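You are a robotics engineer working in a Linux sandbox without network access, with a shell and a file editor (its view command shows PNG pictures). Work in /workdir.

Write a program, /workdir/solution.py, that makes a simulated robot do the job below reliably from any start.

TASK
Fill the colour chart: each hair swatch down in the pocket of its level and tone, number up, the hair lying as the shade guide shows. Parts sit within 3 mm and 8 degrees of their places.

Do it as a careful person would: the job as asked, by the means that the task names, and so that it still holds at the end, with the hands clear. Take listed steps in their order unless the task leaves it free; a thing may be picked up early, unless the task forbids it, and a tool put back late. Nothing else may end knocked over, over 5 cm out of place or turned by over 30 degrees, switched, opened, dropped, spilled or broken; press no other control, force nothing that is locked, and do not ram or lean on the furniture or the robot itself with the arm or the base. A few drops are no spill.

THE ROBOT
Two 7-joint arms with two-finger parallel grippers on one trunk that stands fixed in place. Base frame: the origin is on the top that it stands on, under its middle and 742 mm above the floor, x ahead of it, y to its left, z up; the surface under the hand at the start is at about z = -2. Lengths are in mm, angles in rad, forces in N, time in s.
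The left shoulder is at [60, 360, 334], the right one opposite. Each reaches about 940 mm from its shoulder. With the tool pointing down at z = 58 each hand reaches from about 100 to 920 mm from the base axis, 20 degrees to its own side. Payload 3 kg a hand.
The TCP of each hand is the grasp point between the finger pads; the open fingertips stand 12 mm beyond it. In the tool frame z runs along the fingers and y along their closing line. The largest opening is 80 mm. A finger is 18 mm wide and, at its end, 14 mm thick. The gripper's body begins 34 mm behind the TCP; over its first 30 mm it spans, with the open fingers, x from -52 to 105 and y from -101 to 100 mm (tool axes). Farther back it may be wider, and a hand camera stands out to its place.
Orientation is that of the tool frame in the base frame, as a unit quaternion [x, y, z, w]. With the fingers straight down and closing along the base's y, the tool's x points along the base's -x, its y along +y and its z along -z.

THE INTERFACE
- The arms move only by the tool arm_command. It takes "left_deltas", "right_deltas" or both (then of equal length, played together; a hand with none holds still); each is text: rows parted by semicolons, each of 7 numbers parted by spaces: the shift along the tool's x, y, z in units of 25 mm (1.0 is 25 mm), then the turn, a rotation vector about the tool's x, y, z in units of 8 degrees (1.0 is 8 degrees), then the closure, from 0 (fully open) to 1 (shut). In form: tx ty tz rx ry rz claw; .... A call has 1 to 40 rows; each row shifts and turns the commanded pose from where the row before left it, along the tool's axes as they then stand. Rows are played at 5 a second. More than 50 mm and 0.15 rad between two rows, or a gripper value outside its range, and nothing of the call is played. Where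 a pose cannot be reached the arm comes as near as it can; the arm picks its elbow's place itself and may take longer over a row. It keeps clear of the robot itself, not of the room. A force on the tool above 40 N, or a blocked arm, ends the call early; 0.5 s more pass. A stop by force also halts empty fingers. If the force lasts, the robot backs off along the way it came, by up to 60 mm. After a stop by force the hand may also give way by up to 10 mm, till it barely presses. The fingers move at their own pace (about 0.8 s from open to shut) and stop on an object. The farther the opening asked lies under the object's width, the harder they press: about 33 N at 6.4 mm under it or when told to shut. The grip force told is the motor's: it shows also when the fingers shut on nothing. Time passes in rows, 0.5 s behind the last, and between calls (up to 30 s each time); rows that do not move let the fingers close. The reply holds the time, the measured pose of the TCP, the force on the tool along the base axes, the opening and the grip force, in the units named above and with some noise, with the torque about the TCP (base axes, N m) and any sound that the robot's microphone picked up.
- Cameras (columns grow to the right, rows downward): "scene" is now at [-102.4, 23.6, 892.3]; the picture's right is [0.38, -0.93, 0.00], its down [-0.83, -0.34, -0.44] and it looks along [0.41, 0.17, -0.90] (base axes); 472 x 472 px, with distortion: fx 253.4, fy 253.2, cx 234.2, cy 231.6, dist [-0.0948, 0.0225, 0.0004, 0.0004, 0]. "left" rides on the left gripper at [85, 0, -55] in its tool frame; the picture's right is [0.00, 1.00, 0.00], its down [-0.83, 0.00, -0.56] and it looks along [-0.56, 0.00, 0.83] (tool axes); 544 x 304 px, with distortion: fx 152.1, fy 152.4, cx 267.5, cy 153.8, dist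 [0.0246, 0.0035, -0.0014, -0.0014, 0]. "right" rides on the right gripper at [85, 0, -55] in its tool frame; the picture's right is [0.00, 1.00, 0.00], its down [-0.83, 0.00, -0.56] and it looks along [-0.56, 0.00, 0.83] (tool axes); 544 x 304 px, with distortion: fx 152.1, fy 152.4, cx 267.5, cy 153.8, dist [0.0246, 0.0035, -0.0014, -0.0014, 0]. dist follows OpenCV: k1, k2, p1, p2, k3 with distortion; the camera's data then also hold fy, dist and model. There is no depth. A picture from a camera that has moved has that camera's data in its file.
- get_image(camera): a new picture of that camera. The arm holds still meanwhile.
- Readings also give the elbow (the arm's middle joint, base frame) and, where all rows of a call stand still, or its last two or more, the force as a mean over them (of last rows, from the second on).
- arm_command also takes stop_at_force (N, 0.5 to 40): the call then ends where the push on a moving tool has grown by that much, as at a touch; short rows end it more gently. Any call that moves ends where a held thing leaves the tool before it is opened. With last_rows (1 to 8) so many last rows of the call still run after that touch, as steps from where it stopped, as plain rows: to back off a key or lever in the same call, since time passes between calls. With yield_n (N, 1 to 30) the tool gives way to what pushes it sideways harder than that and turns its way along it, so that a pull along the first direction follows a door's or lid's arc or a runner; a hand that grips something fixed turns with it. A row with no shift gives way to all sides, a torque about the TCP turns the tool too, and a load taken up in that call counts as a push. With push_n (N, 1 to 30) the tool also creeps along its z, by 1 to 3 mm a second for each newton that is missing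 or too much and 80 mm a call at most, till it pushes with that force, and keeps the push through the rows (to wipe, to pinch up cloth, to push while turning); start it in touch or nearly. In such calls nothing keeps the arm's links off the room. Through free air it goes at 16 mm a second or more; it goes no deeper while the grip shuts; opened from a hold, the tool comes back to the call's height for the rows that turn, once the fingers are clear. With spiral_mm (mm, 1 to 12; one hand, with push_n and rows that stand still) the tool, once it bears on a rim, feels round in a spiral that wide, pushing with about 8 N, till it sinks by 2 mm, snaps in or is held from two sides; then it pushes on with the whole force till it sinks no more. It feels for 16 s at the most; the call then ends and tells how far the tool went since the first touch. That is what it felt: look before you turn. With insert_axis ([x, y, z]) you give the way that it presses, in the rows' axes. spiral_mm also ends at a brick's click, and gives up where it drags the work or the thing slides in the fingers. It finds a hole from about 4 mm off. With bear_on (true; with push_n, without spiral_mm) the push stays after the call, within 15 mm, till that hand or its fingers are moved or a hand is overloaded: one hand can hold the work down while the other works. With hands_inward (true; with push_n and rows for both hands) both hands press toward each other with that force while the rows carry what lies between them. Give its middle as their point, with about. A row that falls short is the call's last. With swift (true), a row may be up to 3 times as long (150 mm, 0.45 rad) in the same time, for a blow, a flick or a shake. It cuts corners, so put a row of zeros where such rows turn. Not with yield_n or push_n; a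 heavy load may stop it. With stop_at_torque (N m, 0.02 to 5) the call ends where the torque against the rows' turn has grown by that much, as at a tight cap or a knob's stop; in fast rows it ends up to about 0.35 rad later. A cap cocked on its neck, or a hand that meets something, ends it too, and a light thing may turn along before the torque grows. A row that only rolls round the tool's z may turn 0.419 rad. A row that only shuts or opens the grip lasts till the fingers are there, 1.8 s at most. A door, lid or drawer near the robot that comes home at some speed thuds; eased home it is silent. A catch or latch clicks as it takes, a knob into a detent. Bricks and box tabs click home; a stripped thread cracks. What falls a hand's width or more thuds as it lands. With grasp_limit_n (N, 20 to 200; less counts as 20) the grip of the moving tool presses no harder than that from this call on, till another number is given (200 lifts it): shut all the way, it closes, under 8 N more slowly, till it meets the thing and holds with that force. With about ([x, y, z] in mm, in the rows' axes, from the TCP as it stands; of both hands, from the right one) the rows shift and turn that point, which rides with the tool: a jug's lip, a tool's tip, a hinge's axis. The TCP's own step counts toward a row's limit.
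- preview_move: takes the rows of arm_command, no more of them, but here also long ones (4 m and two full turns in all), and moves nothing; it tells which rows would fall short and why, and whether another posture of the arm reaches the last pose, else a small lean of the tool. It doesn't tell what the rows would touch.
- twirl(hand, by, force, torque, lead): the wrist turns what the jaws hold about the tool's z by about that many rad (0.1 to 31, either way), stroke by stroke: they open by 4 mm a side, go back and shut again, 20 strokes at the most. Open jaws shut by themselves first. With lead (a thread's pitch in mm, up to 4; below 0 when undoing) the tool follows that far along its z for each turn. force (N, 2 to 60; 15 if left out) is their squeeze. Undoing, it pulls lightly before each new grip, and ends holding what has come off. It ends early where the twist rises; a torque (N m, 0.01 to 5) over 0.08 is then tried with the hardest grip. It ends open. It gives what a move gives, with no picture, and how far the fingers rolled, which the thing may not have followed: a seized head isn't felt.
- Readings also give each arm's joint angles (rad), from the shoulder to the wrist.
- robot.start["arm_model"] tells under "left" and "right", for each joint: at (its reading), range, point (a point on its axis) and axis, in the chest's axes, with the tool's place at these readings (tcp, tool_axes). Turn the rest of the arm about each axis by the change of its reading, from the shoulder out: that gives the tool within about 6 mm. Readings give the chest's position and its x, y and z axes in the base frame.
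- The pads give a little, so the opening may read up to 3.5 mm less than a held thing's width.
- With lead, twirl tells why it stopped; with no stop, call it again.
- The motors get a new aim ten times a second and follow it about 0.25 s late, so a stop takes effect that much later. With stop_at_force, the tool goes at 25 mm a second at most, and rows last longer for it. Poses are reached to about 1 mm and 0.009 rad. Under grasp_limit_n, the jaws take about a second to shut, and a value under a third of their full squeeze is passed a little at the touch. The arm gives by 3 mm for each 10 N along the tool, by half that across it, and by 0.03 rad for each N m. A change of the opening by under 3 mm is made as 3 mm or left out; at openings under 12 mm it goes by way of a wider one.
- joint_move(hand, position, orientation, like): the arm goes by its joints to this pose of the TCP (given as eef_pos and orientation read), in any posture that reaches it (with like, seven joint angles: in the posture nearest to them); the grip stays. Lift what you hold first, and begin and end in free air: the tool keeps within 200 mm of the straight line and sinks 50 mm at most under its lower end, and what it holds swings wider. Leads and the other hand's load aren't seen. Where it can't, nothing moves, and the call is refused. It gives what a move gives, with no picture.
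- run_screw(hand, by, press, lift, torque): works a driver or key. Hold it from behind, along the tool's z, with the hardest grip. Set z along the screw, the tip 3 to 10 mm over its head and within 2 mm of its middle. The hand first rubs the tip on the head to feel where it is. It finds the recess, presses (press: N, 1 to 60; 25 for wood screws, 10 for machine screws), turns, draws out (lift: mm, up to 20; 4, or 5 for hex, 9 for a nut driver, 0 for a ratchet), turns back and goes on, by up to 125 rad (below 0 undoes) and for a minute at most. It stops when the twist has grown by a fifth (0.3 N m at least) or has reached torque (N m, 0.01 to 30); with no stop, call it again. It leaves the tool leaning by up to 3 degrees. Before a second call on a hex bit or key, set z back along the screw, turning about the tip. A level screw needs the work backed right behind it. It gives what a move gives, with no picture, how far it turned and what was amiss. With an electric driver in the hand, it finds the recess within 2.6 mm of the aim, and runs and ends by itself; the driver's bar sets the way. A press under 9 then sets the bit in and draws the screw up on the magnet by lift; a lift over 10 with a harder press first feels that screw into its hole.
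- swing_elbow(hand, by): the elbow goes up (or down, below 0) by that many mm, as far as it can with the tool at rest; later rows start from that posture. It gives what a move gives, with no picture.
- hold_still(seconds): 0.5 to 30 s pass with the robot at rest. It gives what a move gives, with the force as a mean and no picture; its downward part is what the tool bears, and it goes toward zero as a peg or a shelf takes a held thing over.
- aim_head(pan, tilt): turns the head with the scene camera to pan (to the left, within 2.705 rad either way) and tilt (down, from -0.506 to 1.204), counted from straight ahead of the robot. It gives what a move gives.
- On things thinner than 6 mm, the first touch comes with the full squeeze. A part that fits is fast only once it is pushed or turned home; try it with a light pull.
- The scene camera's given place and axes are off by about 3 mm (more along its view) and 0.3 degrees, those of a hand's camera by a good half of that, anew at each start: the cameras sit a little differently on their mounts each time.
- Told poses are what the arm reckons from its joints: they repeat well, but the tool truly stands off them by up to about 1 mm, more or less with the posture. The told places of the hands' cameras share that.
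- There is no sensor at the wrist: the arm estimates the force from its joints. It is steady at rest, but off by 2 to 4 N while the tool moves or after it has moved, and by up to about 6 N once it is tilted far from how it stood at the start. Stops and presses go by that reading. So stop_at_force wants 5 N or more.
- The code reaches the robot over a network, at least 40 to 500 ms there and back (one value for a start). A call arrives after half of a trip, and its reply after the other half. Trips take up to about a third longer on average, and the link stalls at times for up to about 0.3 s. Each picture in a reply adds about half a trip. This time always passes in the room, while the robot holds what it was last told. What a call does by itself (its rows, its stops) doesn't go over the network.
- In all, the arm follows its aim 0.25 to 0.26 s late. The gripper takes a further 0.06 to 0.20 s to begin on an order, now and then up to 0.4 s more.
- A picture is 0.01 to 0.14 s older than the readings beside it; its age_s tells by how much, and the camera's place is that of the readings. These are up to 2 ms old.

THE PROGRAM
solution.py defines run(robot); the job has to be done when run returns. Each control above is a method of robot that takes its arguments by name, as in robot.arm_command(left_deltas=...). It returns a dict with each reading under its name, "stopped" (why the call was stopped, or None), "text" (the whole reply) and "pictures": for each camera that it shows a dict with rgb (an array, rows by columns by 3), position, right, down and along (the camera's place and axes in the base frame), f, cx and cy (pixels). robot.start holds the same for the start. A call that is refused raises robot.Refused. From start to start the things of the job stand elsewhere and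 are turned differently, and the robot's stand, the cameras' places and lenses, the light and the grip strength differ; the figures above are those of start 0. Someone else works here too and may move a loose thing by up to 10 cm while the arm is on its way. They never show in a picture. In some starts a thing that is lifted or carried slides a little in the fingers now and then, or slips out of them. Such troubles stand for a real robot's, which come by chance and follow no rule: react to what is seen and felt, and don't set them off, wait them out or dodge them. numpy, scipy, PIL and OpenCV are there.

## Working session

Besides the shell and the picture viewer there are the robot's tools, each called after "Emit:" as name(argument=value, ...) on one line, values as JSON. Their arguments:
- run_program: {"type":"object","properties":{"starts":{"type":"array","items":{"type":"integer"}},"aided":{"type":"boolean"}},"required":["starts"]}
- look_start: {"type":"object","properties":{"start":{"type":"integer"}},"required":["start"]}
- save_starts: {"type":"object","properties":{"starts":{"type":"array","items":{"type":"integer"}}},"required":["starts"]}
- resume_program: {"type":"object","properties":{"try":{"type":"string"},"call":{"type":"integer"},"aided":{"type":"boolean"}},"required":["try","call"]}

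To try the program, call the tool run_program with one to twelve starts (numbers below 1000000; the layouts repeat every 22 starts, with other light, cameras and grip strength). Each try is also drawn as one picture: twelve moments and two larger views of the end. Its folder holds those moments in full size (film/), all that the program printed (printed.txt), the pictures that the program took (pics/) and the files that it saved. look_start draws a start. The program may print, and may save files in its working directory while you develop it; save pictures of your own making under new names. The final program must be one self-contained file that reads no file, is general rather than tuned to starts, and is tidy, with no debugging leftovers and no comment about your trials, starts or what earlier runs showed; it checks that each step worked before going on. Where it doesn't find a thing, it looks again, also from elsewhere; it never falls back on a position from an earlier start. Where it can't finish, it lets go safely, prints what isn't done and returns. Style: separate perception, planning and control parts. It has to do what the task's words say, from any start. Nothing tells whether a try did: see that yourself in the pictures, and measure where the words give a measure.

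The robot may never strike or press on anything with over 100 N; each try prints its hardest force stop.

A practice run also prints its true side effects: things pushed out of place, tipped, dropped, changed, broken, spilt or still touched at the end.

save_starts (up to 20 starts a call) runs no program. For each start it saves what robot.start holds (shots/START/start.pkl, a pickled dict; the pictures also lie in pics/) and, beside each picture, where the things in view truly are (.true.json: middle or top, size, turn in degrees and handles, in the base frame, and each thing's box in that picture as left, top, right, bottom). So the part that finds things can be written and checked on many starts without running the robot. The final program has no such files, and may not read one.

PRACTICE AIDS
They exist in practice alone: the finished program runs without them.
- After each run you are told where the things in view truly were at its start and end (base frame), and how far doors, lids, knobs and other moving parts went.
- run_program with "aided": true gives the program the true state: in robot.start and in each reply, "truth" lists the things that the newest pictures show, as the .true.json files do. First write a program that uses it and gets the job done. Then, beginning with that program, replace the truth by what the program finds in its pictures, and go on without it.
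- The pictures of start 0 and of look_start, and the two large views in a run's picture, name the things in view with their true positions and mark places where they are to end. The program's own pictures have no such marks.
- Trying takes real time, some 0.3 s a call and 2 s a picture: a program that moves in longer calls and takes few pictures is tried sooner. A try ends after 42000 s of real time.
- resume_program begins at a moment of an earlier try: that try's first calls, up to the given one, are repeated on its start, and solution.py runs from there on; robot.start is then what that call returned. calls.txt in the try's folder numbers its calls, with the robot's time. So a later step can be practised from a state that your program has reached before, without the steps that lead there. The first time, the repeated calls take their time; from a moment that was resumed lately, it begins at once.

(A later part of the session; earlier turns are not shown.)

View /workdir/runs/035_start2437/film.png

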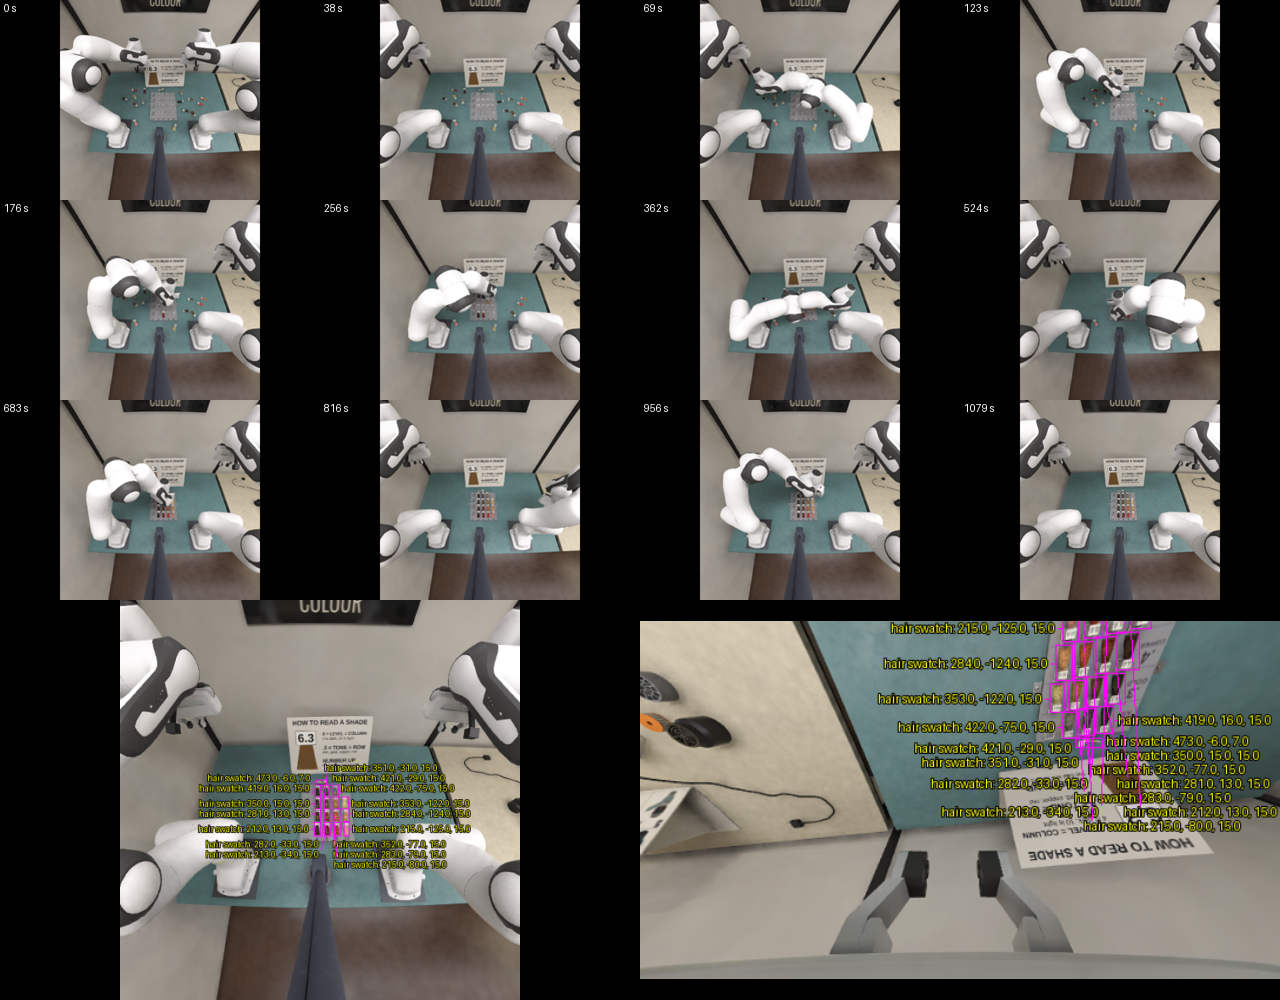

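View /workdir/runs/035_start2440/film.png

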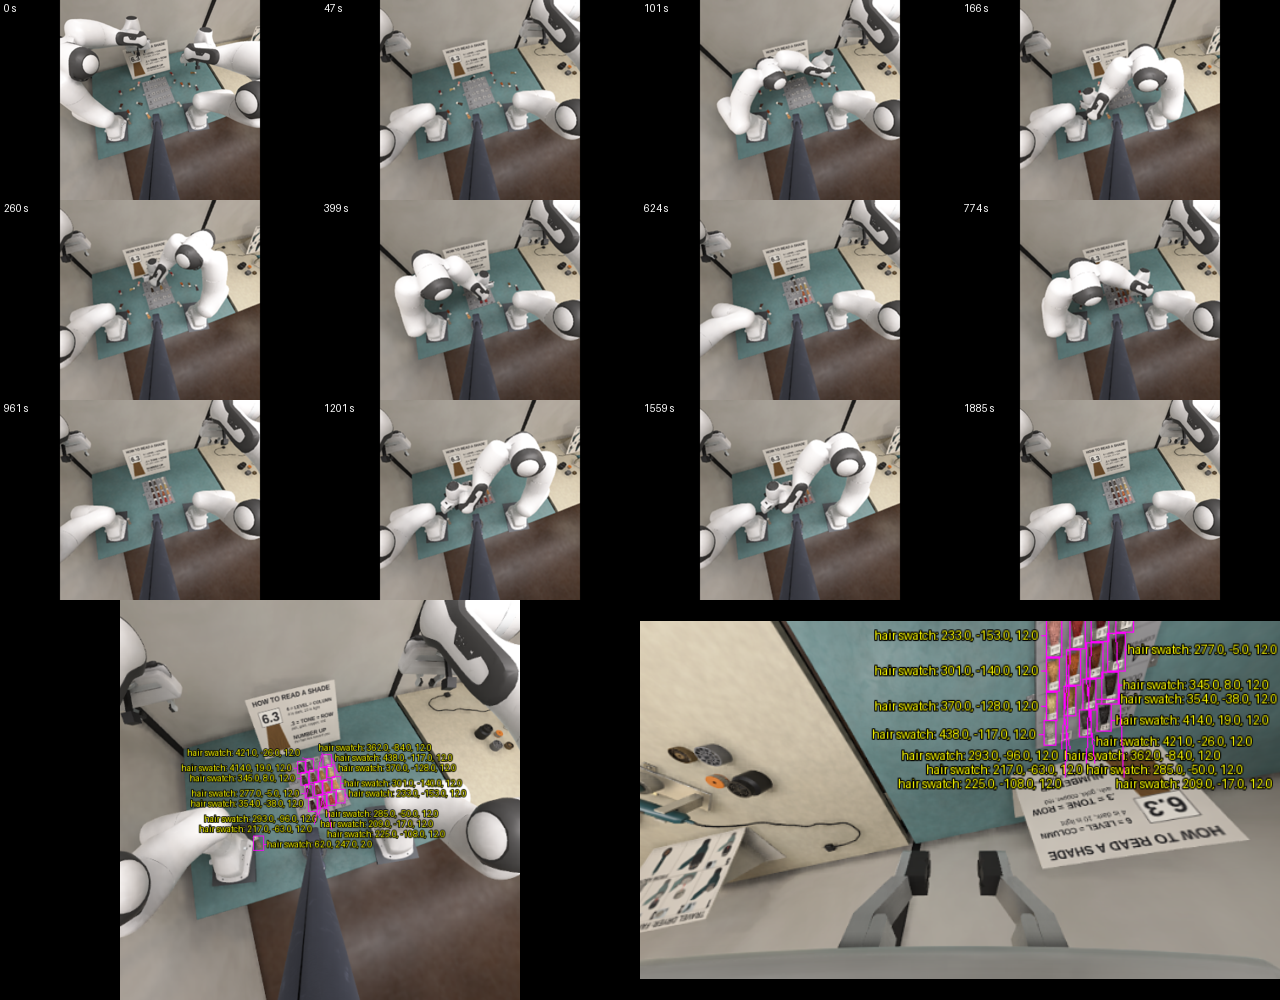

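```bash
cd /workdir/dev; cat src/e_job.py src/d_control.py
```

```text
# ----------------------------------------------------------------------------
# The job
# ----------------------------------------------------------------------------

MOST_ROUNDS = 6
MOST_HANDLINGS = 16
CLOSE_LOOK, WIDE_LOOK = 65.0, 160.0
# A swatch on a front corner of an arm's plate doesn't stand out from afar.
PLATE_CORNERS = list(grid([150], (-450, -270, 270, 450), [0]))


class Job:
    """Finds the chart and the swatches and puts them in one by one, checking each step."""

    def __init__(self, robot):
        self.robot = robot
        readings = dict(robot.start)
        chest = pose_from_axes(readings["chest position"], readings["chest axes"])
        self.arms = {name: Arm(readings["arm_model"][name], chest) for name in HANDS}
        self.hands = {name: Hand(robot, name, readings) for name in HANDS}
        self.scene = self.planner = None
        self.active = None
        self.held = None
        self.handlings = collections.Counter()

    # Getting about

    def go(self, name, goal, beyond=()):
        """Take a hand to a pose by a clear route, provided that it can go on to the poses beyond."""
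        if self.active not in (None, name):
            self.park()
        hand = self.hands[name]
        room = self.planner.room(name, other_joints=self.hands[other_hand(name)].joints)
        ways = routes(room, hand.tool, hand.joints, goal, max(hand.width, hand.opening), self.held)
        for route, postures in itertools.islice(ways, 3):
            tools = np.array([*route, *beyond])
            postures = np.vstack([postures[:-1], room.arm.solve(tools[len(route) - 1:])[0]])
            self.mind_elbow(hand, room, tools, postures)
            if hand.can_follow(tools[1:]):
                break
        else:
            raise Setback("there is no clear way")
        self.active = name
        while len(tools) > len(beyond) + 1:
            count = np.clip(safe_stretch(room, hand.joints, tools, postures), 1, len(tools) - len(beyond) - 1)
            if not hand.travel(tools[1:count + 1]):
                lost = self.held is not None and hand.width < 3
                raise Setback("the swatch has slipped out on the way" if lost else "the arm was stopped on its way")
            tools, postures = tools[count:], postures[count:]
            self.mind_elbow(hand, room, tools, postures)

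    @staticmethod
    def mind_elbow(hand, room, tools, postures):
        if safe_stretch(room, hand.joints, tools, postures) < len(tools) - 1:
            hand.take_posture(postures[0])

    def park(self, name=None):
        """Bring a hand, by default the working one, to its rest."""
        name = name or self.active
        if name is not None:
            self.go(name, self.planner.rests[name])
            self.hands[name].take_posture(self.planner.rest_joints[name])
            self.active = None

    # Looking

    def picture(self, name):
        view = self.hands[name].look() if name in HANDS else View(self.robot.get_image(camera=name)["pictures"][name])
        view.hide_balls(POST_BALLS)
        for hand, arm in self.arms.items():
            view.hide_balls(np.vstack([arm.hull(self.hands[hand].joints) + (0, 0, 0, 10), arm.foot]))
        return view

    def overviews(self):
        yield View(self.robot.start["pictures"]["scene"])
        for pan in (0.0, 0.5, -0.5):
            self.robot.aim_head(pan=pan, tilt=1.1)
            yield self.picture("scene")

    def take_in(self, view):
        """Find the table, the chart and its guide in an overview; tells whether they show."""
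        pose = self.scene.chart.pose if self.scene else find_chart_outline(view)
        guide = None if pose is None else find_guide(view, Chart(pose))
        if guide is not None:
            chart = self.scene.chart if self.scene else Chart(pose)
            self.scene = Scene(find_table(view, chart), chart, guide)
            self.planner = Planner(self.arms, self.scene)
        return guide is not None

    def find_scene(self):
        for view in self.overviews():
            self.scene = None
            if self.take_in(view):
                for name in HANDS:
                    with contextlib.suppress(Setback):
                        self.park(name)
                if any([self.study_chart(name) for name in HANDS]) and self.take_in(view):
                    return
        raise Setback("the chart and its guide weren't found")

    def study_chart(self, name):
        """Locate the chart exactly, read which pocket takes which shade and learn how this hand's camera sits."""
        hand, views = self.hands[name], []
        hand.mount = np.eye(4)
        first = Hand(self.robot, name, self.robot.start)
        hand.mount = find_camera_mount([View(self.robot.start["pictures"][name]), hand.look()], [first.tool, hand.tool])
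        for tool in self.planner.chart_outlooks():
            with contextlib.suppress(Setback):
                self.go(name, tool)
                views.append(self.picture(name))
                chart = read_chart(views, self.scene.chart.pose)
                if chart is not None:
                    hand.blur = find_blur(views[-1], chart)
                    lean, chart.pose = find_camera_lean(views[-1], hand.tool, chart)
                    hand.mount = hand.mount @ lean
                    self.scene.chart = chart
                    return True
        return False

    def look_at(self, point, height=CLOSE_LOOK, earlier=()):
        """A picture of a place from nearby, if there is a way there, and the swatches whose numbers it shows."""
        point = np.r_[point[:2], self.scene.chart.floor([point]) + BLOCK_HEIGHT]
        tools = {name: hand.tool for name, hand in self.hands.items()}
        for name, tool in self.planner.outlooks(point, height, tools, earlier):
            with contextlib.suppress(Setback):
                self.go(name, tool)
                view = self.picture(name)
                return view, self.scene.note(view, point, 170)
        return None, []

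    def inspect(self, point):
        """While a swatch is lacking, look at a place from several sides, also for one that doesn't lie number up."""
        views = []
        for _ in range(4):
            if self.scene.lacking():
                views += filter(None, self.look_at(point, CLOSE_LOOK + 10, views)[:1])
        if self.scene.lacking() and len(views) > 2:
            self.scene.note_shape(views, point)

    def recheck(self, swatches):
        """Look at each of these swatches again, and forget those that aren't there."""
        while swatches:
            first, place = swatches[0], block_middle(swatches[0].pose)
            seen = self.look_at(place)[1] if first.shade else []
            if first not in seen:
                self.scene.forget(first)
                self.inspect(place)
            swatches = [swatch for swatch in swatches[1:] if swatch not in seen]

    def follow_up(self, spots, look):
        """While swatches are lacking, look at the spots that no known one explains, the nearest first."""
        scene = self.scene
        while scene.lacking():
            spots = [spot for spot in spots if not scene.near(spot, 20)]
            if not spots:
                return
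            here = place_of(self.hands[self.active].tool if self.active else scene.chart.pose)
            nearest = min(spots, key=lambda spot: length(spot - here))
            look(nearest)
            spots = [spot for spot in spots if length(spot - nearest) > 30]

    def search_near(self, point):
        """Look on the table round a place for lacking swatches; gives the wide picture, if one was taken."""
        view = self.look_at(point, WIDE_LOOK)[0] if self.scene.lacking() else None
        if view:
            for look, spots in itertools.product((self.look_at, self.inspect), self.scene.spots(view)):
                self.follow_up([spot for spot in spots if length(spot - point) < 250], look)
        return view

    def search(self):
        """Look for lacking swatches where something shows from afar, then on the chart, then where little shows."""
        scene = self.scene
        with contextlib.suppress(Setback):
            self.park()
        views = [self.picture(name) for name in ("scene", *HANDS)]
        whole, partial = (sum(spots, []) for spots in zip(*map(scene.spots, views)))
        for spots, look in ((whole, self.look_at), (partial + PLATE_CORNERS, self.look_at), (whole, self.inspect)):
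            self.follow_up(spots, look)
        on_chart = transform(scene.chart.pose, grid((-105, -22, 61), (-140, -66, 8, 82), [0]))
        tried = []
        for point in on_chart:
            if scene.lacking():
                tried.append(scene.least_seen(views, tried))
                views += filter(None, [self.search_near(tried[-1])])
                self.inspect(point)

    def trace(self, swatch, name):
        """See where a swatch that this hand has just moved has come to lie."""
        expected, swatch.sharpness = swatch.pose, 0.0
        seen = self.scene.note(self.picture(name), block_middle(expected), 30)
        if swatch not in seen or not swatch.lies_at(expected, 2.5, TILTED):
            self.recheck([swatch])
            self.search_near(block_middle(expected))

    # Handling

    def hover(self, move, beyond=()):
        """Stand over the swatch and see exactly where it lies."""
        hand, swatch, planned = self.hands[move.hand], move.swatch, replace(move.swatch)
        hand.opening = move.grasp.opening
        tool = swatch.pose @ move.grasp.tool
        views = []
        for stand in self.planner.stands_over(move) if swatch.shade else ():
            self.go(move.hand, stand, [moved(tool, LIFT * UP), tool, *beyond])
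            view = self.picture(move.hand)
            if swatch in self.scene.note(view, place_of(swatch.pose), 30 if views else 120):
                views.append(view)
            elif legible(view, swatch.pose, 0.05):
                views = []
        if not views:
            views = [self.confirm(swatch)] if swatch.shade else []
            self.go(move.hand, moved(tool, LIFT * UP), [tool, *beyond])
        if views:
            swatch.pose = locate_number(views, swatch.shade, swatch.pose, 0 if swatch.level else LEANING)
        pose = levelled(swatch.pose) @ inverse(levelled(planned.pose)) @ planned.pose
        if swatch.shade != planned.shade or swatch.level < planned.level or not planned.lies_at(pose, 7, 0.15):
            raise Setback(f"{swatch} isn't as it was thought to be")
        swatch.pose = pose

    def confirm(self, swatch):
        """A picture that shows the swatch where it is believed to lie."""
        view, seen = self.look_at(place_of(swatch.pose))
        if swatch not in seen:
            self.scene.forget(swatch)
            raise Setback(f"{swatch} isn't where it was thought to be")
        return view

    def reach_down(self, move):
        hand, swatch = self.hands[move.hand], move.swatch
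        tool = swatch.pose @ move.grasp.tool
        if self.planner.room(move.hand, swatch).finger_slack(tool[None], hand.opening)[0] < -FINGER_MARGIN:
            raise Setback(f"there is no room for the fingers at {swatch}")
        if not hand.reach_down(tool):
            raise Setback(f"the fingers met something at {swatch}")

    def pick(self, move):
        hand, swatch = self.hands[move.hand], move.swatch
        self.reach_down(move)
        hand.grip(0, LIGHT_GRIP if move.grasp.turn else FULL_GRIP)
        tool = hand.tool
        if not (hand.holds(move.grasp) and (swatch.level or hand.try_lifting())):
            hand.grip(max(move.grasp.opening, min(hand.width + RELEASE_GAP, FULL_OPENING)))
            raise Setback(f"the fingers missed {swatch}")
        self.held = squeezed(inverse(tool) @ swatch.pose, move.grasp)
        self.scene.forget(swatch)
        hand.rise(LIFT - hand.height_over(tool))
        self.check_hold(move)

    def check_hold(self, move):
        if not self.hands[move.hand].holds(move.grasp):
            raise Setback(f"{move.swatch} has slipped")

    def release(self, move, pose, opening, height):
        """Let go of the held swatch, which is then to lie at the pose, rise clear of it and look."""
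        hand, swatch = self.hands[move.hand], move.swatch
        hand.grip(opening)
        self.held, swatch.pose = None, pose
        self.scene.swatches.append(swatch)
        hand.rise(height)
        self.trace(swatch, move.hand)

    def insert(self, move):
        scene, hand, shade = self.scene, self.hands[move.hand], move.swatch.shade
        self.hover(move)
        if scene.seated(move.swatch):
            return
        self.pick(move)
        height = LIFT - BOARD_HEIGHT
        for _ in range(2):
            tool = move.target @ inverse(self.held)
            self.go(move.hand, moved(tool, height * UP), [tool])
            self.check_hold(move)
            view = self.picture(move.hand)
            self.held = find_held(view, hand.tool, self.held, shade)
            view.hide_swatch(hand.tool @ self.held)
            pocket = locate_pocket(view, scene.chart, shade, scene.filled())
            if hand.seat(pocket @ inverse(self.held), move.grasp):
                self.release(move, pocket, BLOCK_WIDTH + RELEASE_GAP, height)
                break
            hand.rise(height)
            self.check_hold(move)
        if shade not in scene.filled():
            raise Setback(f"{move.swatch} didn't go into its pocket")
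        # Swatches whose numbers don't show share one count, which begins anew with each filled pocket.
        self.handlings[None] = 0

    def relay(self, move):
        self.hover(move)
        self.pick(move)
        self.lay_down(move)

    def lay_down(self, move):
        hand, tool = self.hands[move.hand], move.target @ inverse(self.held)
        self.go(move.hand, moved(tool, LIFT * UP), [tool])
        hand.touch_down(tool, 4 if move.swatch.level else 10)
        self.release(move, move.target, max(move.grasp.opening, hand.width + RELEASE_GAP), LIFT)

    def slide(self, move):
        hand, swatch = self.hands[move.hand], move.swatch
        way = place_of(move.target) - place_of(swatch.pose)
        self.hover(move, [move.target @ move.grasp.tool])
        start = swatch.pose
        if move.kind != "drag":
            self.reach_down(move)
        elif not hand.touch_down(start @ move.grasp.tool, 4):
            raise Setback(f"the finger missed {swatch}")
        before = place_of(hand.tool)
        {"tug": hand.tug, "push": hand.push, "drag": hand.drag}[move.kind](way)
        swatch.pose = moved(start, (place_of(hand.tool) - before) * (1, 1, 0))
        hand.rise(LIFT)
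        self.trace(swatch, move.hand)
        if any(other.lies_at(start, 15, 0.3) for other in self.scene.swatches):
            raise Setback(f"{swatch} hardly moved")

    def recover(self, move):
        """After a setback: get clear, lay down what is still held, and see how things lie where it happened."""
        scene, hand = self.scene, self.hands[move.hand]
        hand.rise(max(0, scene.chart.table + FINGERTIP + LIFT - hand.aim[2, 3]))
        place = block_middle(move.swatch.pose if self.held is None else hand.tool @ self.held)
        if self.held is None or hand.width > 3:
            self.planner.note_failure(move)
        if self.held is not None:
            self.empty_hand(move, place)
        self.recheck(scene.near(place, 30))
        self.inspect(place)
        self.search_near(place)

    def empty_hand(self, move, place):
        hand = self.hands[move.hand]
        if hand.width > 3:
            for way in self.planner.lay_downs(move.hand, move.swatch, move.grasp, place)[:30:3]:
                with contextlib.suppress(Setback):
                    if self.held is not None and hand.width > 3:
                        self.lay_down(way)
        self.let_go()

    def let_go(self):
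        """Set down right here whatever is still held."""
        if self.held is not None and self.hands[self.active].width > 3:
            hand = self.hands[self.active]
            hand.move(moved(hand.aim, (self.scene.chart.table + FINGERTIP - hand.aim[2, 3]) * UP), 2.5)
            hand.grip(min(hand.width + RELEASE_GAP, FULL_OPENING))
            hand.rise(LIFT)
        self.held = None

    # The whole

    def survey(self):
        """Bring what is known up to date."""
        self.recheck(list(self.scene.swatches))
        if self.scene.lacking():
            self.search()

    def work_off(self):
        """Handle the swatches for as long as there is a way to and none gets lost."""
        scene = self.scene
        lacking = scene.lacking()
        while scene.lacking() <= lacking:
            self.recheck(scene.doubles())
            swatches = [swatch for swatch in scene.swatches if self.handlings[swatch.shade] < MOST_HANDLINGS]
            move = self.planner.next_move(swatches, self.active)
            if move.kind is None:
                return
            self.handlings[move.swatch.shade] += 1
            try:
                {"insert": self.insert, "relay": self.relay}.get(move.kind, self.slide)(move)
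            except Setback as setback:
                print(f"Setback: {setback}.")
                self.recover(move)

    def fill_chart(self):
        self.find_scene()
        self.survey()
        for _ in range(MOST_ROUNDS):
            if self.undone():
                self.work_off()
                self.survey()

    def undone(self):
        return [shade for shade in SHADES if not self.scene or shade not in self.scene.filled()]


def run(robot):
    job = Job(robot)
    for step in (job.fill_chart, job.let_go, job.park):
        try:
            step()
        except Exception as trouble:  # Whatever happens, the hand still lets go and clears away.
            print(f"Stopped: {trouble!r}.")
    print(f"Not in their pockets: {', '.join(job.undone())}." if job.undone() else "All swatches are in their pockets.")
# ----------------------------------------------------------------------------
# Control
# ----------------------------------------------------------------------------

MOST_ROWS = 40
SHIFT_UNIT, TURN_UNIT = 25.0, np.radians(8)
TOUCH_FORCE = 8.0
SEATING_FORCE = 12.0
SEAT_TOLERANCE = 1.5
PAD_GIVE = 0.8
LIGHT_GRIP, FULL_GRIP = 20, 200
POSTURE_STEP, SWING_HEIGHT = 0.3, 120.0


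class Setback(Exception):
    """A step didn't turn out as it should."""


class Hand:
    """One arm with its gripper and its camera."""

    def __init__(self, robot, name, readings):
        self.robot, self.name, self.readings = robot, name, readings
        self.aim = self.tool
        self.opening = FULL_OPENING
        self.mount, self.blur = np.eye(4), 0.8

    def reading(self, key):
        return np.array(self.readings[f"{self.name}_{key}"], float)

    @property
    def tool(self):
        return pose_of(self.reading("eef_pos"), Rotation.from_quat(self.reading("orientation")).as_rotvec())

    @property
    def joints(self):
        return self.reading("joint angles")

    @property
    def width(self):
        return float(self.reading("gripper_width"))

    def look(self):
        view = View(self.robot.get_image(camera=self.name)["pictures"][self.name], self.mount, self.blur)
        view.hide_gripper(self.tool, self.width)
        return view

    def deltas(self, poses):
        rows = []
        for before, after in zip([self.aim, *poses], poses):
            way, turn = place_of(inverse(before) @ after), turn_between(before, after)
            row = (*way / SHIFT_UNIT, *turn / TURN_UNIT, 1 - self.opening / FULL_OPENING)
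            rows.append(" ".join(f"{value:.5f}" for value in row))
        return {f"{self.name}_deltas": "; ".join(rows)}

    def can_follow(self, poses):
        some = np.unique(np.linspace(0, len(poses) - 1, MOST_ROWS).round().astype(int))
        return "fall short" not in self.robot.preview_move(**self.deltas(poses[some]))["text"]

    def follow(self, poses, **options):
        """Move through the poses, one to a row; tells whether nothing stopped the arm."""
        for first in range(0, len(poses), MOST_ROWS):
            part = poses[first:first + MOST_ROWS]
            try:
                self.readings.update(self.robot.arm_command(**self.deltas(part), **options))
            except self.robot.Refused:
                return False
            if self.readings["stopped"] or "out of reach" in self.readings["text"]:
                self.aim = self.tool
                return False
            self.aim = part[-1]
        return True

    def travel(self, poses):
        """Follow a route through free air, where the measured pose also tells of the commanded one."""
        arrived = self.follow(poses)
        error = place_of(self.tool) - place_of(self.aim)
        self.aim = moved(self.aim, 0.6 * error) @ pose_of(turn=0.3 * turn_between(self.aim, self.tool))
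        return arrived

    def move(self, goal, step=5.0, force=TOUCH_FORCE):
        """Go in a straight line, but stop at a touch."""
        return self.follow(straight_line(self.aim, goal, step), stop_at_force=force)

    def descend(self, goal, last, step=2.0):
        """Come straight down on a pose, in short rows over the last mm; tells whether nothing was met."""
        above = moved(goal, last * UP)
        poses = np.vstack([straight_line(self.aim, above, 5), straight_line(above, goal, step)])
        return self.follow(poses, stop_at_force=TOUCH_FORCE)

    def reach_down(self, goal):
        """Come down beside a swatch; tells whether the fingers got there."""
        return self.descend(goal, BLOCK_HEIGHT) or self.height_over(goal) < 3

    def touch_down(self, goal, doubt):
        """Come down until something bears the tool; tells whether that was within the doubt of the goal's height."""
        touched = not self.descend(moved(goal, -(doubt + 3) * UP), 2 * doubt + 4, 1.5)
        return touched and abs(self.height_over(goal)) < doubt

    def height_over(self, pose):
        return self.tool[2, 3] - pose[2, 3]

    def seat(self, goal, grasp):
        """Lower the held block into its pocket, feeling for it if need be; tells whether it went in."""
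        above = moved(goal, (RIM_HEIGHT + 2) * UP)
        if self.descend(above, 4):
            self.settle(above)
            self.move(moved(self.aim, -(self.height_over(goal) + 3) * UP), 1.6, SEATING_FORCE)
        tolerance = SEAT_TOLERANCE
        if tolerance < self.height_over(goal) < 2 * RIM_HEIGHT and self.holds(grasp):
            self.press([self.aim] * 2, spiral_mm=4)
            if "it sank" in str(self.readings["stopped"]):
                tolerance = RIM_HEIGHT
        return self.height_over(goal) < tolerance and self.holds(grasp)

    def tug(self, way):
        """Pinch what lies between the fingers, draw it along the table and let go of it."""
        opening = self.opening
        self.grip(0, LIGHT_GRIP)
        self.move(moved(self.aim, way), 4.0, SEATING_FORCE)
        self.grip(opening)

    def push(self, way):
        """Push what lies before the fingers along the table and draw back from it."""
        ahead = RUN_UP * unit(way)
        self.move(moved(self.aim, way + ahead), 4.0)
        self.move(moved(self.aim, -ahead))

    def drag(self, way):
        """Press lightly on what the fingertip touches and take it along."""
        self.press([self.aim] * 3 + list(straight_line(self.aim, moved(self.aim, way), 4.0)))

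    def press(self, poses, **options):
        self.follow(poses, push_n=TOUCH_FORCE, insert_axis=(-self.aim[2, :3]).tolist(), **options)
        self.aim = self.tool

    def holds(self, grasp):
        return abs(self.width + PAD_GIVE - grasp.width) < grasp.tolerance

    def try_lifting(self):
        """Pull lightly on what is held; tells whether it comes along."""
        return self.move(moved(self.aim, 8 * UP), 2.0, SEATING_FORCE)

    def rise(self, height):
        return self.follow(straight_line(self.aim, moved(self.aim, height * UP), 12))

    def settle(self, goal):
        """Take out what is left between the measured pose and the goal."""
        for _ in range(3):
            error = place_of(goal) - place_of(self.tool)
            if length(error[:2]) < 0.35:
                break
            self.move(moved(self.aim, error))

    def grip(self, opening, limit=FULL_GRIP):
        self.opening = opening
        self.follow([self.aim], grasp_limit_n=limit)

    def take_posture(self, joints):
        """Swing the arm into a posture, in steps so small that the tool stays where it is.

        Where the arm can't follow them, the wide swing that is left is made only well above the table.
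        """
        pose = {"position": self.reading("eef_pos").tolist(), "orientation": self.reading("orientation").tolist()}
        change = abs(self.joints - joints).max()
        steps = np.linspace(self.joints, joints, int(change / POSTURE_STEP) + 2)[1:] if change > 0.1 else ()
        with contextlib.suppress(self.robot.Refused):
            for like in steps:
                if abs(self.joints - like).max() > 2.5 * POSTURE_STEP and self.tool[2, 3] < SWING_HEIGHT:
                    break
                self.readings.update(self.robot.joint_move(hand=self.name, like=like.tolist(), **pose))
                self.aim = self.tool
                if self.readings["stopped"]:
                    raise Setback("the arm was stopped while it changed its posture")
```

```bash
cd /workdir/dev; sed -n 1,400p src/c_planning.py
```

```text
# ----------------------------------------------------------------------------
# Planning
# ----------------------------------------------------------------------------

LIFT = 42.0
ROW_LENGTH, ROW_TURN = 36.0, 0.12
RELEASE_GAP = 8.0
EASY, HARD = 4.0, 20.0
RELAY_COST, FAILURE_COST, CHANGE_COST = 2.0, 2.5, 1.5
SLIDE_COSTS = {"tug": 5.0, "push": 6.0, "drag": 11.0}
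RUN_UP, LONGEST_SLIDE = 3.5, 90
TURN_PITCHES = np.radians((-27, 44))
MOST_STRAY = 130.0
JOINT_MARGIN = 0.06
ROBOT_MARGIN = 16.0
GUIDE_MARGIN = 9.0
BODY_MARGIN = 4.0
FINGER_MARGIN = 1.0
EDGE_MARGIN = 2.0
NEIGHBOURHOOD = 45.0
HAND_BOXES = (
    ((-22, -102, -115), (22, 102, -33)),
    ((77, -16, -78), (107, 16, -46)),
    ((20, -6, -97), (80, 6, -62)),
    ((-55, -17, -79), (-22, 17, -41)),
)


def pointing_down(heading, lean=(0, 0, 0)):
    """Tool orientation with the camera side toward a heading, then leaned about the base axes."""
    return pose_of(turn=lean) @ level_pose(0, 0, 0, heading) @ pose_of(turn=(np.pi, 0, 0))


def pitched(heading, pitch):
    """Tool orientation with the camera side toward a heading, then turned about the closing line."""
    return pointing_down(heading) @ pose_of(turn=np.multiply.outer(pitch, (0, 1, 0)))


def heading_and_lean(tools):
    axis = np.cross(-UP, tools[..., :3, 2])
    lean = unit(axis) * np.arctan2(length(axis), -tools[..., 2, 2])[..., None]
    upright = pose_of(turn=-lean) @ tools
    return np.arctan2(upright[..., 1, 0], upright[..., 0, 0]), lean


def finger_boxes(opening):
    boxes = []
    for side in (-1, 1):
        for half, near, far, z0, z1 in ((9, 0, 14, -6, FINGERTIP), (10, 4, 21, -18, -6), (11, 10, 27, -34, -18)):
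            y0, y1 = sorted((side * (opening / 2 + near), side * (opening / 2 + far)))
            boxes.append(((-half, y0, z0), (half, y1, z1)))
    return boxes


class Arm:
    """Kinematics of one arm, and balls that cover its links."""

    def __init__(self, model, chest):
        self.zero = np.array(model["at"])
        self.low, self.high = np.array(model["range"]).T + np.array([[JOINT_MARGIN], [-JOINT_MARGIN]])
        self.points = transform(chest, model["point"])
        self.axes = unit(np.array(model["axis"]) @ chest[:3, :3].T)
        self.tool_at_zero = chest @ pose_from_axes(model["tcp"], model["tool_axes"])
        self.shoulder = self.points[0]
        self.sense = np.sign(self.axes[0, 2])
        self.twists = np.zeros((7, 4, 4))
        self.twists[:, :3, :3] = np.cross(np.eye(3), self.axes[:, None])
        self.twists[:, :3, 3] = np.cross(self.points, self.axes)
        self.links, self.centres, self.radii = (np.array(column) for column in zip(*self.link_balls()))
        foot = [(0, 0, z, 79) for z in range(15, 300, 30)] + [(-85, 0, 20, 62), (-45, -25, 5, 57), (-45, 25, 5, 57)]
        self.foot = np.array(foot) + (*self.shoulder[:2], 0, 0)

    def link_balls(self):
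        _, shoulder, upper, elbow, wrist, _, flange = self.points
        forearm = self.sense * self.axes[4]
        aside = self.sense * self.axes[5]
        back = -self.tool_at_zero[:3, 2]
        balls = [(1, shoulder + d * self.axes[1], 60) for d in (-70, 0, 70)]
        balls += [(1, shoulder + share * (upper - shoulder), 60) for share in (0.3, 0.55, 0.8)]
        balls += [(3, elbow + d * self.axes[3], 60) for d in (-55, 55)]
        balls += [(4, wrist - d * forearm, 58) for d in (330, 270, 210)]
        balls += [(4, wrist - d * forearm + 75 * aside, 40) for d in (140, 70)]
        balls += [(4, wrist + d * aside, 55) for d in (0, 75)]
        balls += [(5, flange + d * back, 48) for d in (40, 70, 105, 145)]
        return balls

    def motions(self, joints):
        """How each link has moved from the model's posture, for a stack of postures."""
        angles = (joints - self.zero)[..., None, None]
        steps = np.eye(4) + np.sin(angles) * self.twists + (1 - np.cos(angles)) * (self.twists @ self.twists)
        return np.stack(list(itertools.accumulate(np.moveaxis(steps, -3, 0), np.matmul)), -3)

    def tool(self, joints):
        return self.motions(joints)[..., -1, :, :] @ self.tool_at_zero

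    def balls(self, joints):
        return transform(self.motions(joints)[..., self.links, :, :], self.centres[:, None])[..., 0, :]

    def hull(self, joints):
        """Balls (x, y, z, radius) round the links and the gripper."""
        gripper = transform(self.tool(joints), [(0, -65, -70), (0, 65, -70), (65, 0, -70), (0, 0, -35)])
        return np.vstack([with_radius(self.balls(joints), self.radii), with_radius(gripper, 55)])

    def bearing(self, tools):
        reach = place_of(tools) - self.shoulder
        return np.arctan2(reach[..., 1], reach[..., 0])

    def wound_heading(self, tool, joints):
        """The tool's heading, counted on through the turns that the last joint has made."""
        expected = self.bearing(tool) + np.pi - self.sense * joints[6]
        return expected + wrapped(heading_and_lean(tool)[0] - expected)

    def solve(self, tools, headings=None):
        """Postures with the elbow up for a stack of tool poses, and which of them reach."""
        bearing = self.bearing(tools)
        joints = np.tile([0, 0.3, 0, 2.2, 0, np.pi - 2.5, 0], (len(tools), 1))
        joints[:, 0] = self.sense * bearing
        if headings is None:
            middle = (self.low[6] + self.high[6]) / 2
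            joints[:, 6] = middle + wrapped(self.sense * (bearing + np.pi - heading_and_lean(tools)[0]) - middle)
        else:
            joints[:, 6] = self.sense * (bearing + np.pi - headings)
        for pull in [0.4] * 16 + [0.0] * 8:
            joints, error = self.approach(joints, tools, pull)
        return joints, error < 0.004

    def approach(self, joints, tools, pull=0.0):
        """One least-squares step toward the tool poses, with a pull toward the usual posture."""
        scale = 300.0
        motions = self.motions(joints)
        now = motions[:, -1] @ self.tool_at_zero
        turn = Rotation.from_matrix(tools[:, :3, :3] @ now[:, :3, :3].transpose(0, 2, 1)).as_rotvec()
        error = np.hstack([(place_of(tools) - place_of(now)) / scale, turn])
        axes = (motions[..., :3, :3] @ self.axes[..., None])[..., 0]
        levers = place_of(now)[:, None] - transform(motions, self.points[:, None])[:, :, 0]
        columns = np.concatenate([np.cross(axes, levers) / scale, axes], -1)
        jacobian = columns.transpose(0, 2, 1)
        wish = -pull * joints * (0, 0, 1, 0, 0.5, 0, 0)
        wish += 2 * pull * (np.clip(joints, self.low + 0.15, self.high - 0.15) - joints)
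        missing = error[..., None] - jacobian @ wish[..., None]
        step = wish + (columns @ np.linalg.solve(jacobian @ columns + 1e-3 * np.eye(6), missing))[..., 0]
        return np.clip(joints + step / np.maximum(1, length(step) / 0.6)[:, None], self.low, self.high), length(error)

    def track(self, joints, tools):
        """The postures along a path when the joints move as little as they can, as the robot's do."""
        postures = [joints[None]]
        for tool in np.repeat(tools, 2, 0):
            postures.append(self.approach(postures[-1], tool[None])[0])
        return np.vstack(postures[2::2])

    def strain(self, joints):
        """How awkward postures are: 0 for an easy one."""
        near_limit = np.maximum(0, 0.25 - np.minimum(joints - self.low, self.high - joints)).sum(-1)
        stretched = np.maximum(0, 1.0 - joints[..., 3])
        return 4 * near_limit + 2 * stretched + 0.7 * abs(joints[..., 2]) + 0.4 * abs(joints[..., 4])

    def rest_poses(self):
        """High over the arm's own side, out of the other arm's way and of the scene camera's view."""
        bearings = self.sense * np.arange(-0.1, 0.9, 0.1)
        return moved(level_pose(0, 0, 0, bearings) @ moved(pointing_down(np.pi), (310, 0, 160)), self.shoulder)


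def swatch_points(count):
    """Points on the block and a little over the hair, with so many along each edge."""
    shares = np.linspace(-1, 1, count)
    block = grid(10 * shares, 8 * shares, (0, BLOCK_HEIGHT))
    side, y = grid(shares, np.linspace(-48, -8, 2 * count - 2, endpoint=False)).T
    hair = [side * np.interp(y, (-48, -38, -8), (12.5, 12, 7)), y, np.interp(y, (-48, -38, -8), (6, 10, 14.5))]
    return np.vstack([block, np.column_stack(hair)])


def hair_surface():
    y, z, wide, thick = HAIR_SECTIONS.T
    return np.vstack([np.column_stack([wide * np.cos(a), y, z + thick * np.sin(a)]) for a in np.arange(12) * np.pi / 6])


def board_edge():
    """Points round the chart's board, so far under its top that their margin ends flush with it."""
    (x0, y0, _), (x1, y1, top) = BOARD_BOX
    z = [top - EDGE_MARGIN]
    return np.vstack([grid(np.linspace(x0, x1, 60), (y0, y1), z), grid((x0, x1), np.linspace(y0, y1, 70), z)])


SWATCH_POINTS, HAIR_SURFACE, BOARD_EDGE = swatch_points(3), hair_surface(), board_edge()
RIM_POINTS = grid((-14, 0, 14), (-12, 0, 12), [RIM_HEIGHT - FINGER_MARGIN])
POST_BALLS = np.array([(20 - 0.2 * max(z, 100), 0, z, 25) for z in range(60, 900, 20)])
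POST_FOOT = np.array([(48 * np.cos(a), 48 * np.sin(a), z, 15) for a in np.arange(-2, 2.1, 0.25) for z in (10, 40)])


def with_radius(points, radius):
    return np.column_stack([points, np.broadcast_to(radius, len(points))])


class Room:
    """What one arm has to keep clear of."""

    def __init__(self, arm, other_arm, other_joints, scene, swatches):
        chart, guide = scene.chart, scene.guide
        self.arm, self.table, self.chart, self.guide = arm, scene.table, chart, guide
        self.robot = np.vstack([POST_BALLS, other_arm.foot, other_arm.hull(other_joints)]) + (0, 0, 0, ROBOT_MARGIN)
        self.own_foot = arm.foot + (0, 0, 0, ROBOT_MARGIN)
        self.feet = np.vstack([arm.foot, other_arm.foot]) + (0, 0, 0, ROBOT_MARGIN + BODY_MARGIN)
        slope = np.linspace(0, 1, 24)[:, None] * (0, GUIDE_DEPTH, GUIDE_HEIGHT)
        half = np.array([GUIDE_WIDTH / 2, 0, 0])
        top = slope[-1] + np.linspace(-1, 1, 30)[:, None] * half
        edges = transform(guide, np.vstack([slope - half, slope + half, top]))
        low = [transform(pose, SWATCH_POINTS) for pose in swatches]
        low += [transform(chart.pocket(shade), RIM_POINTS) for shade in SHADES]
        board = with_radius(transform(chart.pose, BOARD_EDGE), EDGE_MARGIN)
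        self.things = np.vstack([with_radius(edges, GUIDE_MARGIN), with_radius(np.vstack(low), 0), board, POST_FOOT])

    def tall_distance(self, points):
        """Distance from the shade guide and the walls."""
        x, y, z = np.moveaxis(transform(inverse(self.guide), points), -1, 0)
        face = (z * GUIDE_DEPTH - y * GUIDE_HEIGHT) / np.hypot(GUIDE_DEPTH, GUIDE_HEIGHT)
        guide = np.maximum.reduce([face, abs(x) - GUIDE_WIDTH / 2, z - GUIDE_HEIGHT]) - GUIDE_MARGIN
        return np.minimum(guide, self.table.wall_distance(points))

    def fixture_distance(self, points):
        on_chart = transform(inverse(self.chart.pose), points)
        chart = np.minimum(box_distance(on_chart, BOARD_BOX), box_distance(on_chart, TABS_BOX))
        return np.minimum(chart, self.tall_distance(points))

    def surface_distance(self, points):
        return np.minimum(self.fixture_distance(points), points[..., 2] - self.chart.table + FINGER_MARGIN)

    def ground_slack(self, swatches):
        """Free table round swatches that lie at these poses."""
        points = transform(swatches, SWATCH_POINTS * (1, 1, 0) + UP)
        low = self.things[self.things[:, 2] < self.chart.table + 30]
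        things = ball_distance(points[..., :2], low[:, [0, 1, 3]])
        edge = self.table.edge_distance(points) - 40
        return np.minimum.reduce([things, self.fixture_distance(points), edge]).min(-1)

    def open_ground(self):
        """Places on the table, before the robot, that are far from everything tall."""
        points = transform(self.chart.pose, grid(span(440, 20), span(320, 20), [1]))
        robot = np.vstack([self.robot, self.own_foot, POST_FOOT])
        discs = robot[robot[:, 2] < 100][:, [0, 1, 3]]
        space = np.minimum(ball_distance(points[:, :2], discs), self.tall_distance(points))
        bare = (self.fixture_distance(points) > 30) & ~self.chart.lies_under(points)
        return points[bare & (space > 110) & (points[:, 0] > 150)]

    def box_slack(self, frames, boxes, balls, reach):
        """Least gap between boxes that ride on the frames and the room."""
        places = place_of(frames)
        balls = balls[box_distance(balls[:, :3], (places.min(0), places.max(0))) < reach + balls[:, 3]]
        local = transform(inverse(frames), balls[:, :3])
        gaps = [(box_distance(local, box) - balls[:, 3]).min(-1, initial=99) for box in boxes]
        outer = np.vstack([corners(box) for box in boxes])
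        return np.minimum.reduce(gaps + [self.surface_distance(transform(frames, outer)).min(-1)])

    def finger_slack(self, tools, opening):
        return self.box_slack(tools, finger_boxes(opening), np.vstack([self.things, self.feet]), 100) - FINGER_MARGIN

    def load_slack(self, swatches):
        return self.box_slack(swatches, (BLOCK_BOX, HAIR_BOX), self.things, 70) - BODY_MARGIN

    def body_slack(self, tools, joints):
        """Room to spare for the gripper's body and the arm's links."""
        arm = self.arm
        hand = self.box_slack(tools, HAND_BOXES, np.vstack([self.things, self.robot, self.own_foot]), 190) - BODY_MARGIN
        balls = arm.balls(joints)
        upper, wrist, moving = arm.links <= 1, arm.links >= 4, slice(3, None)
        local = transform(inverse(tools), balls[:, upper])
        gaps = [box_distance(local, box) - arm.radii[upper] - ROBOT_MARGIN for box in HAND_BOXES]
        gaps += [self.tall_distance(balls[:, moving]) - arm.radii[moving] - 10]
        gaps += [ball_distance(balls[:, moving], self.robot) - arm.radii[moving]]
        gaps += [ball_distance(balls[:, wrist], self.own_foot) - arm.radii[wrist]]
        return np.minimum(hand, np.hstack(gaps).min(-1))

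    def intrusion(self, tools):
        """How far the gripper comes into the space of the post's plate."""
        (_, right, bottom), (front, left, top) = POST_PLATE
        plate = grid(np.linspace(20, front, 5), np.linspace(right, left, 5), (bottom, top))
        local = transform(inverse(tools), plate)
        inside = np.minimum.reduce([box_distance(local, box) for box in HAND_BOXES]) < BODY_MARGIN
        return (inside * (front + 10 - plate[:, 0])).max(-1)

    def judge(self, tools, opening):
        """Cost of standing at each tool pose: infinite where the arm can't."""
        costs = np.full(len(tools), np.inf)
        fingers = self.finger_slack(tools, opening)
        able = np.flatnonzero(fingers > 0)
        if len(able):
            joints, reached = self.arm.solve(tools[able])
            body = self.body_slack(tools[able], joints)
            cost = self.arm.strain(joints) + np.maximum(0, 15 - body) / 8 + self.intrusion(tools[able]) / 2
            costs[able] = np.where(reached & (body > 0), cost, np.inf)
        return costs


@dataclass(eq=False)
class Grasp:
    """The tool's pose in a swatch's frame, the width it meets there and the opening to come with.

    turn is how far the tool pitches before it lets go again.
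    """

    tool: np.ndarray
    width: float
    opening: float
    cost: float
    tolerance: float = 2.0
    turn: float = 0.0


def tip_over(point, heading, pitch, depth):
    """Tool pose whose fingers reach down to a point's height, their middle over it at a depth from the tips."""
    height = depth * np.cos(pitch) + 9 * abs(np.sin(pitch))
    return moved(pitched(heading, pitch), point + height * UP) @ shift(z=depth - FINGERTIP)


def block_grasp(pitch, heading, clearance=RIM_HEIGHT + 1.5, aside=0.0):
    """The fingers on two faces of the block, their tips at a clearance over its base; the angles are in degrees."""
    tool = tip_over(clearance * UP, np.radians(heading), np.radians(pitch), FINGERTIP - 3) @ shift(aside)
    cost = abs(pitch) / 19 + 0.5 * (heading > 0) + 0.3 * (clearance - RIM_HEIGHT - 1.5) + abs(aside) / 5
    return Grasp(tool, BLOCK_WIDTH if heading % 180 else BLOCK_DEPTH, BLOCK_WIDTH + 12, cost)


GRASPS = [block_grasp(*angles) for angles in grid((0, -12, 12, -24, 20, -33), (-90, 90))]
SPARE_GRASPS = [block_grasp(*values) for values in np.vstack([
    grid([0], (-90, 0, 90, 180), (6.5, 11.5, 14.5), (0, -7, 7)),
    grid((-12, 12, -24, 20, 32, 44), (0, 180), [14.5], [0]),
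    grid((32, 44), (-90, 90), [6.5], [0]),
])]


def gap_to(tool, points, boxes):
    """Least distance of points from boxes that ride on the tool."""
    return min(box_distance(transform(inverse(tool), points), box).min() for box in boxes)


def clears_palm(tool):
    return gap_to(tool, SWATCH_POINTS, HAND_BOXES) > 3


def fitting(grasps):
    """Those of the grasps that keep the swatch out of the palm and its hair from under the fingers."""
    return [grasp for grasp in grasps
            if clears_palm(grasp.tool) and gap_to(grasp.tool, HAIR_SURFACE, finger_boxes(grasp.width)) > 0]


def carrying_grasps(pose, grasps):
    """These grasps, made from above for a swatch that lies any way up."""
    frame = inverse(pose) @ levelled(pose)
    tolerance = 2 if tilt_of(pose) < TILTED else 5
    return [replace(grasp, tool=frame @ grasp.tool, tolerance=tolerance) for grasp in grasps]


def turning_grasps(pose, floor):
    """Grasps along an overturned swatch's length, with which a swing of the wrist rolls it toward number up.

    One that lies on its side is taken by its ends; upside down, its block stands free over the hair.
    """
    local = inverse(moved(levelled(pose), (floor - levelled(pose)[2, 3]) * UP)) @ pose
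    if tilt_of(pose) > np.pi - OVERTURNED:
        point, width, opening = np.array([0, -2, 10.5]), BLOCK_DEPTH, BLOCK_DEPTH + 18
    else:
        ends = transform(local, SWATCH_POINTS)[:, 1]
        point = np.array([transform(local, [(0, -20, 6)])[0, 0], (ends.min() + ends.max()) / 2, 4])
        width, opening = np.ptp(ends), np.ptp(ends) + 12
    grasps = [Grasp(inverse(local) @ tip_over(point, heading, first, 5), width, opening, abs(first), 5, last - first)
              for heading in (0, np.pi) for first, last in itertools.permutations(TURN_PITCHES)]
    return [grasp for grasp in grasps if tilt_of(turned(pose, grasp)) < tilt_of(pose) - 0.6]


def rested(poses, height):
    """Swatch poses raised or lowered until they touch a surface."""
    lowest = transform(poses, np.vstack([corners(BLOCK_BOX), HAIR_SURFACE]))[..., 2].min(-1)
    return moved(poses, (height - lowest)[..., None] * UP)


def turned(pose, grasp):
    """How a swatch lies, in its levelled frame, when the grasp lets go of it."""
    pose = pose @ grasp.tool @ pose_of(turn=(0, grasp.turn, 0)) @ inverse(grasp.tool)
    return inverse(levelled(pose)) @ pose


def finger_offsets(opening):
    return (-opening / 2 - 6, opening / 2 + 6) if opening else (0,)


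@functools.cache
def tuggers():
    """Ways to pinch a swatch by its block or the root of its hair, to draw it over the table."""
    ways = np.vstack([
        grid((0, -8, -15, -21), (0, -15, -26, 20, 32, 44), (-90, 90), (0, -20, 20)),
        grid([0], (-15, -26, 32, 45), (-90, 90), (-35, 35)),
        grid([-29], (32, 45), [90], (0, -20, 20)),
    ])
    grasps = []
    for y, pitch, flank, slant in ways:
        tool = tip_over(np.array([0, y, 2.5]), *np.radians((flank + slant, pitch)), 4)
        if clears_palm(tool):
            grasps.append(Grasp(tool, BLOCK_WIDTH, BLOCK_WIDTH + 20, (abs(pitch) + abs(slant) - y) / 30))
    return grasps


@functools.cache
```

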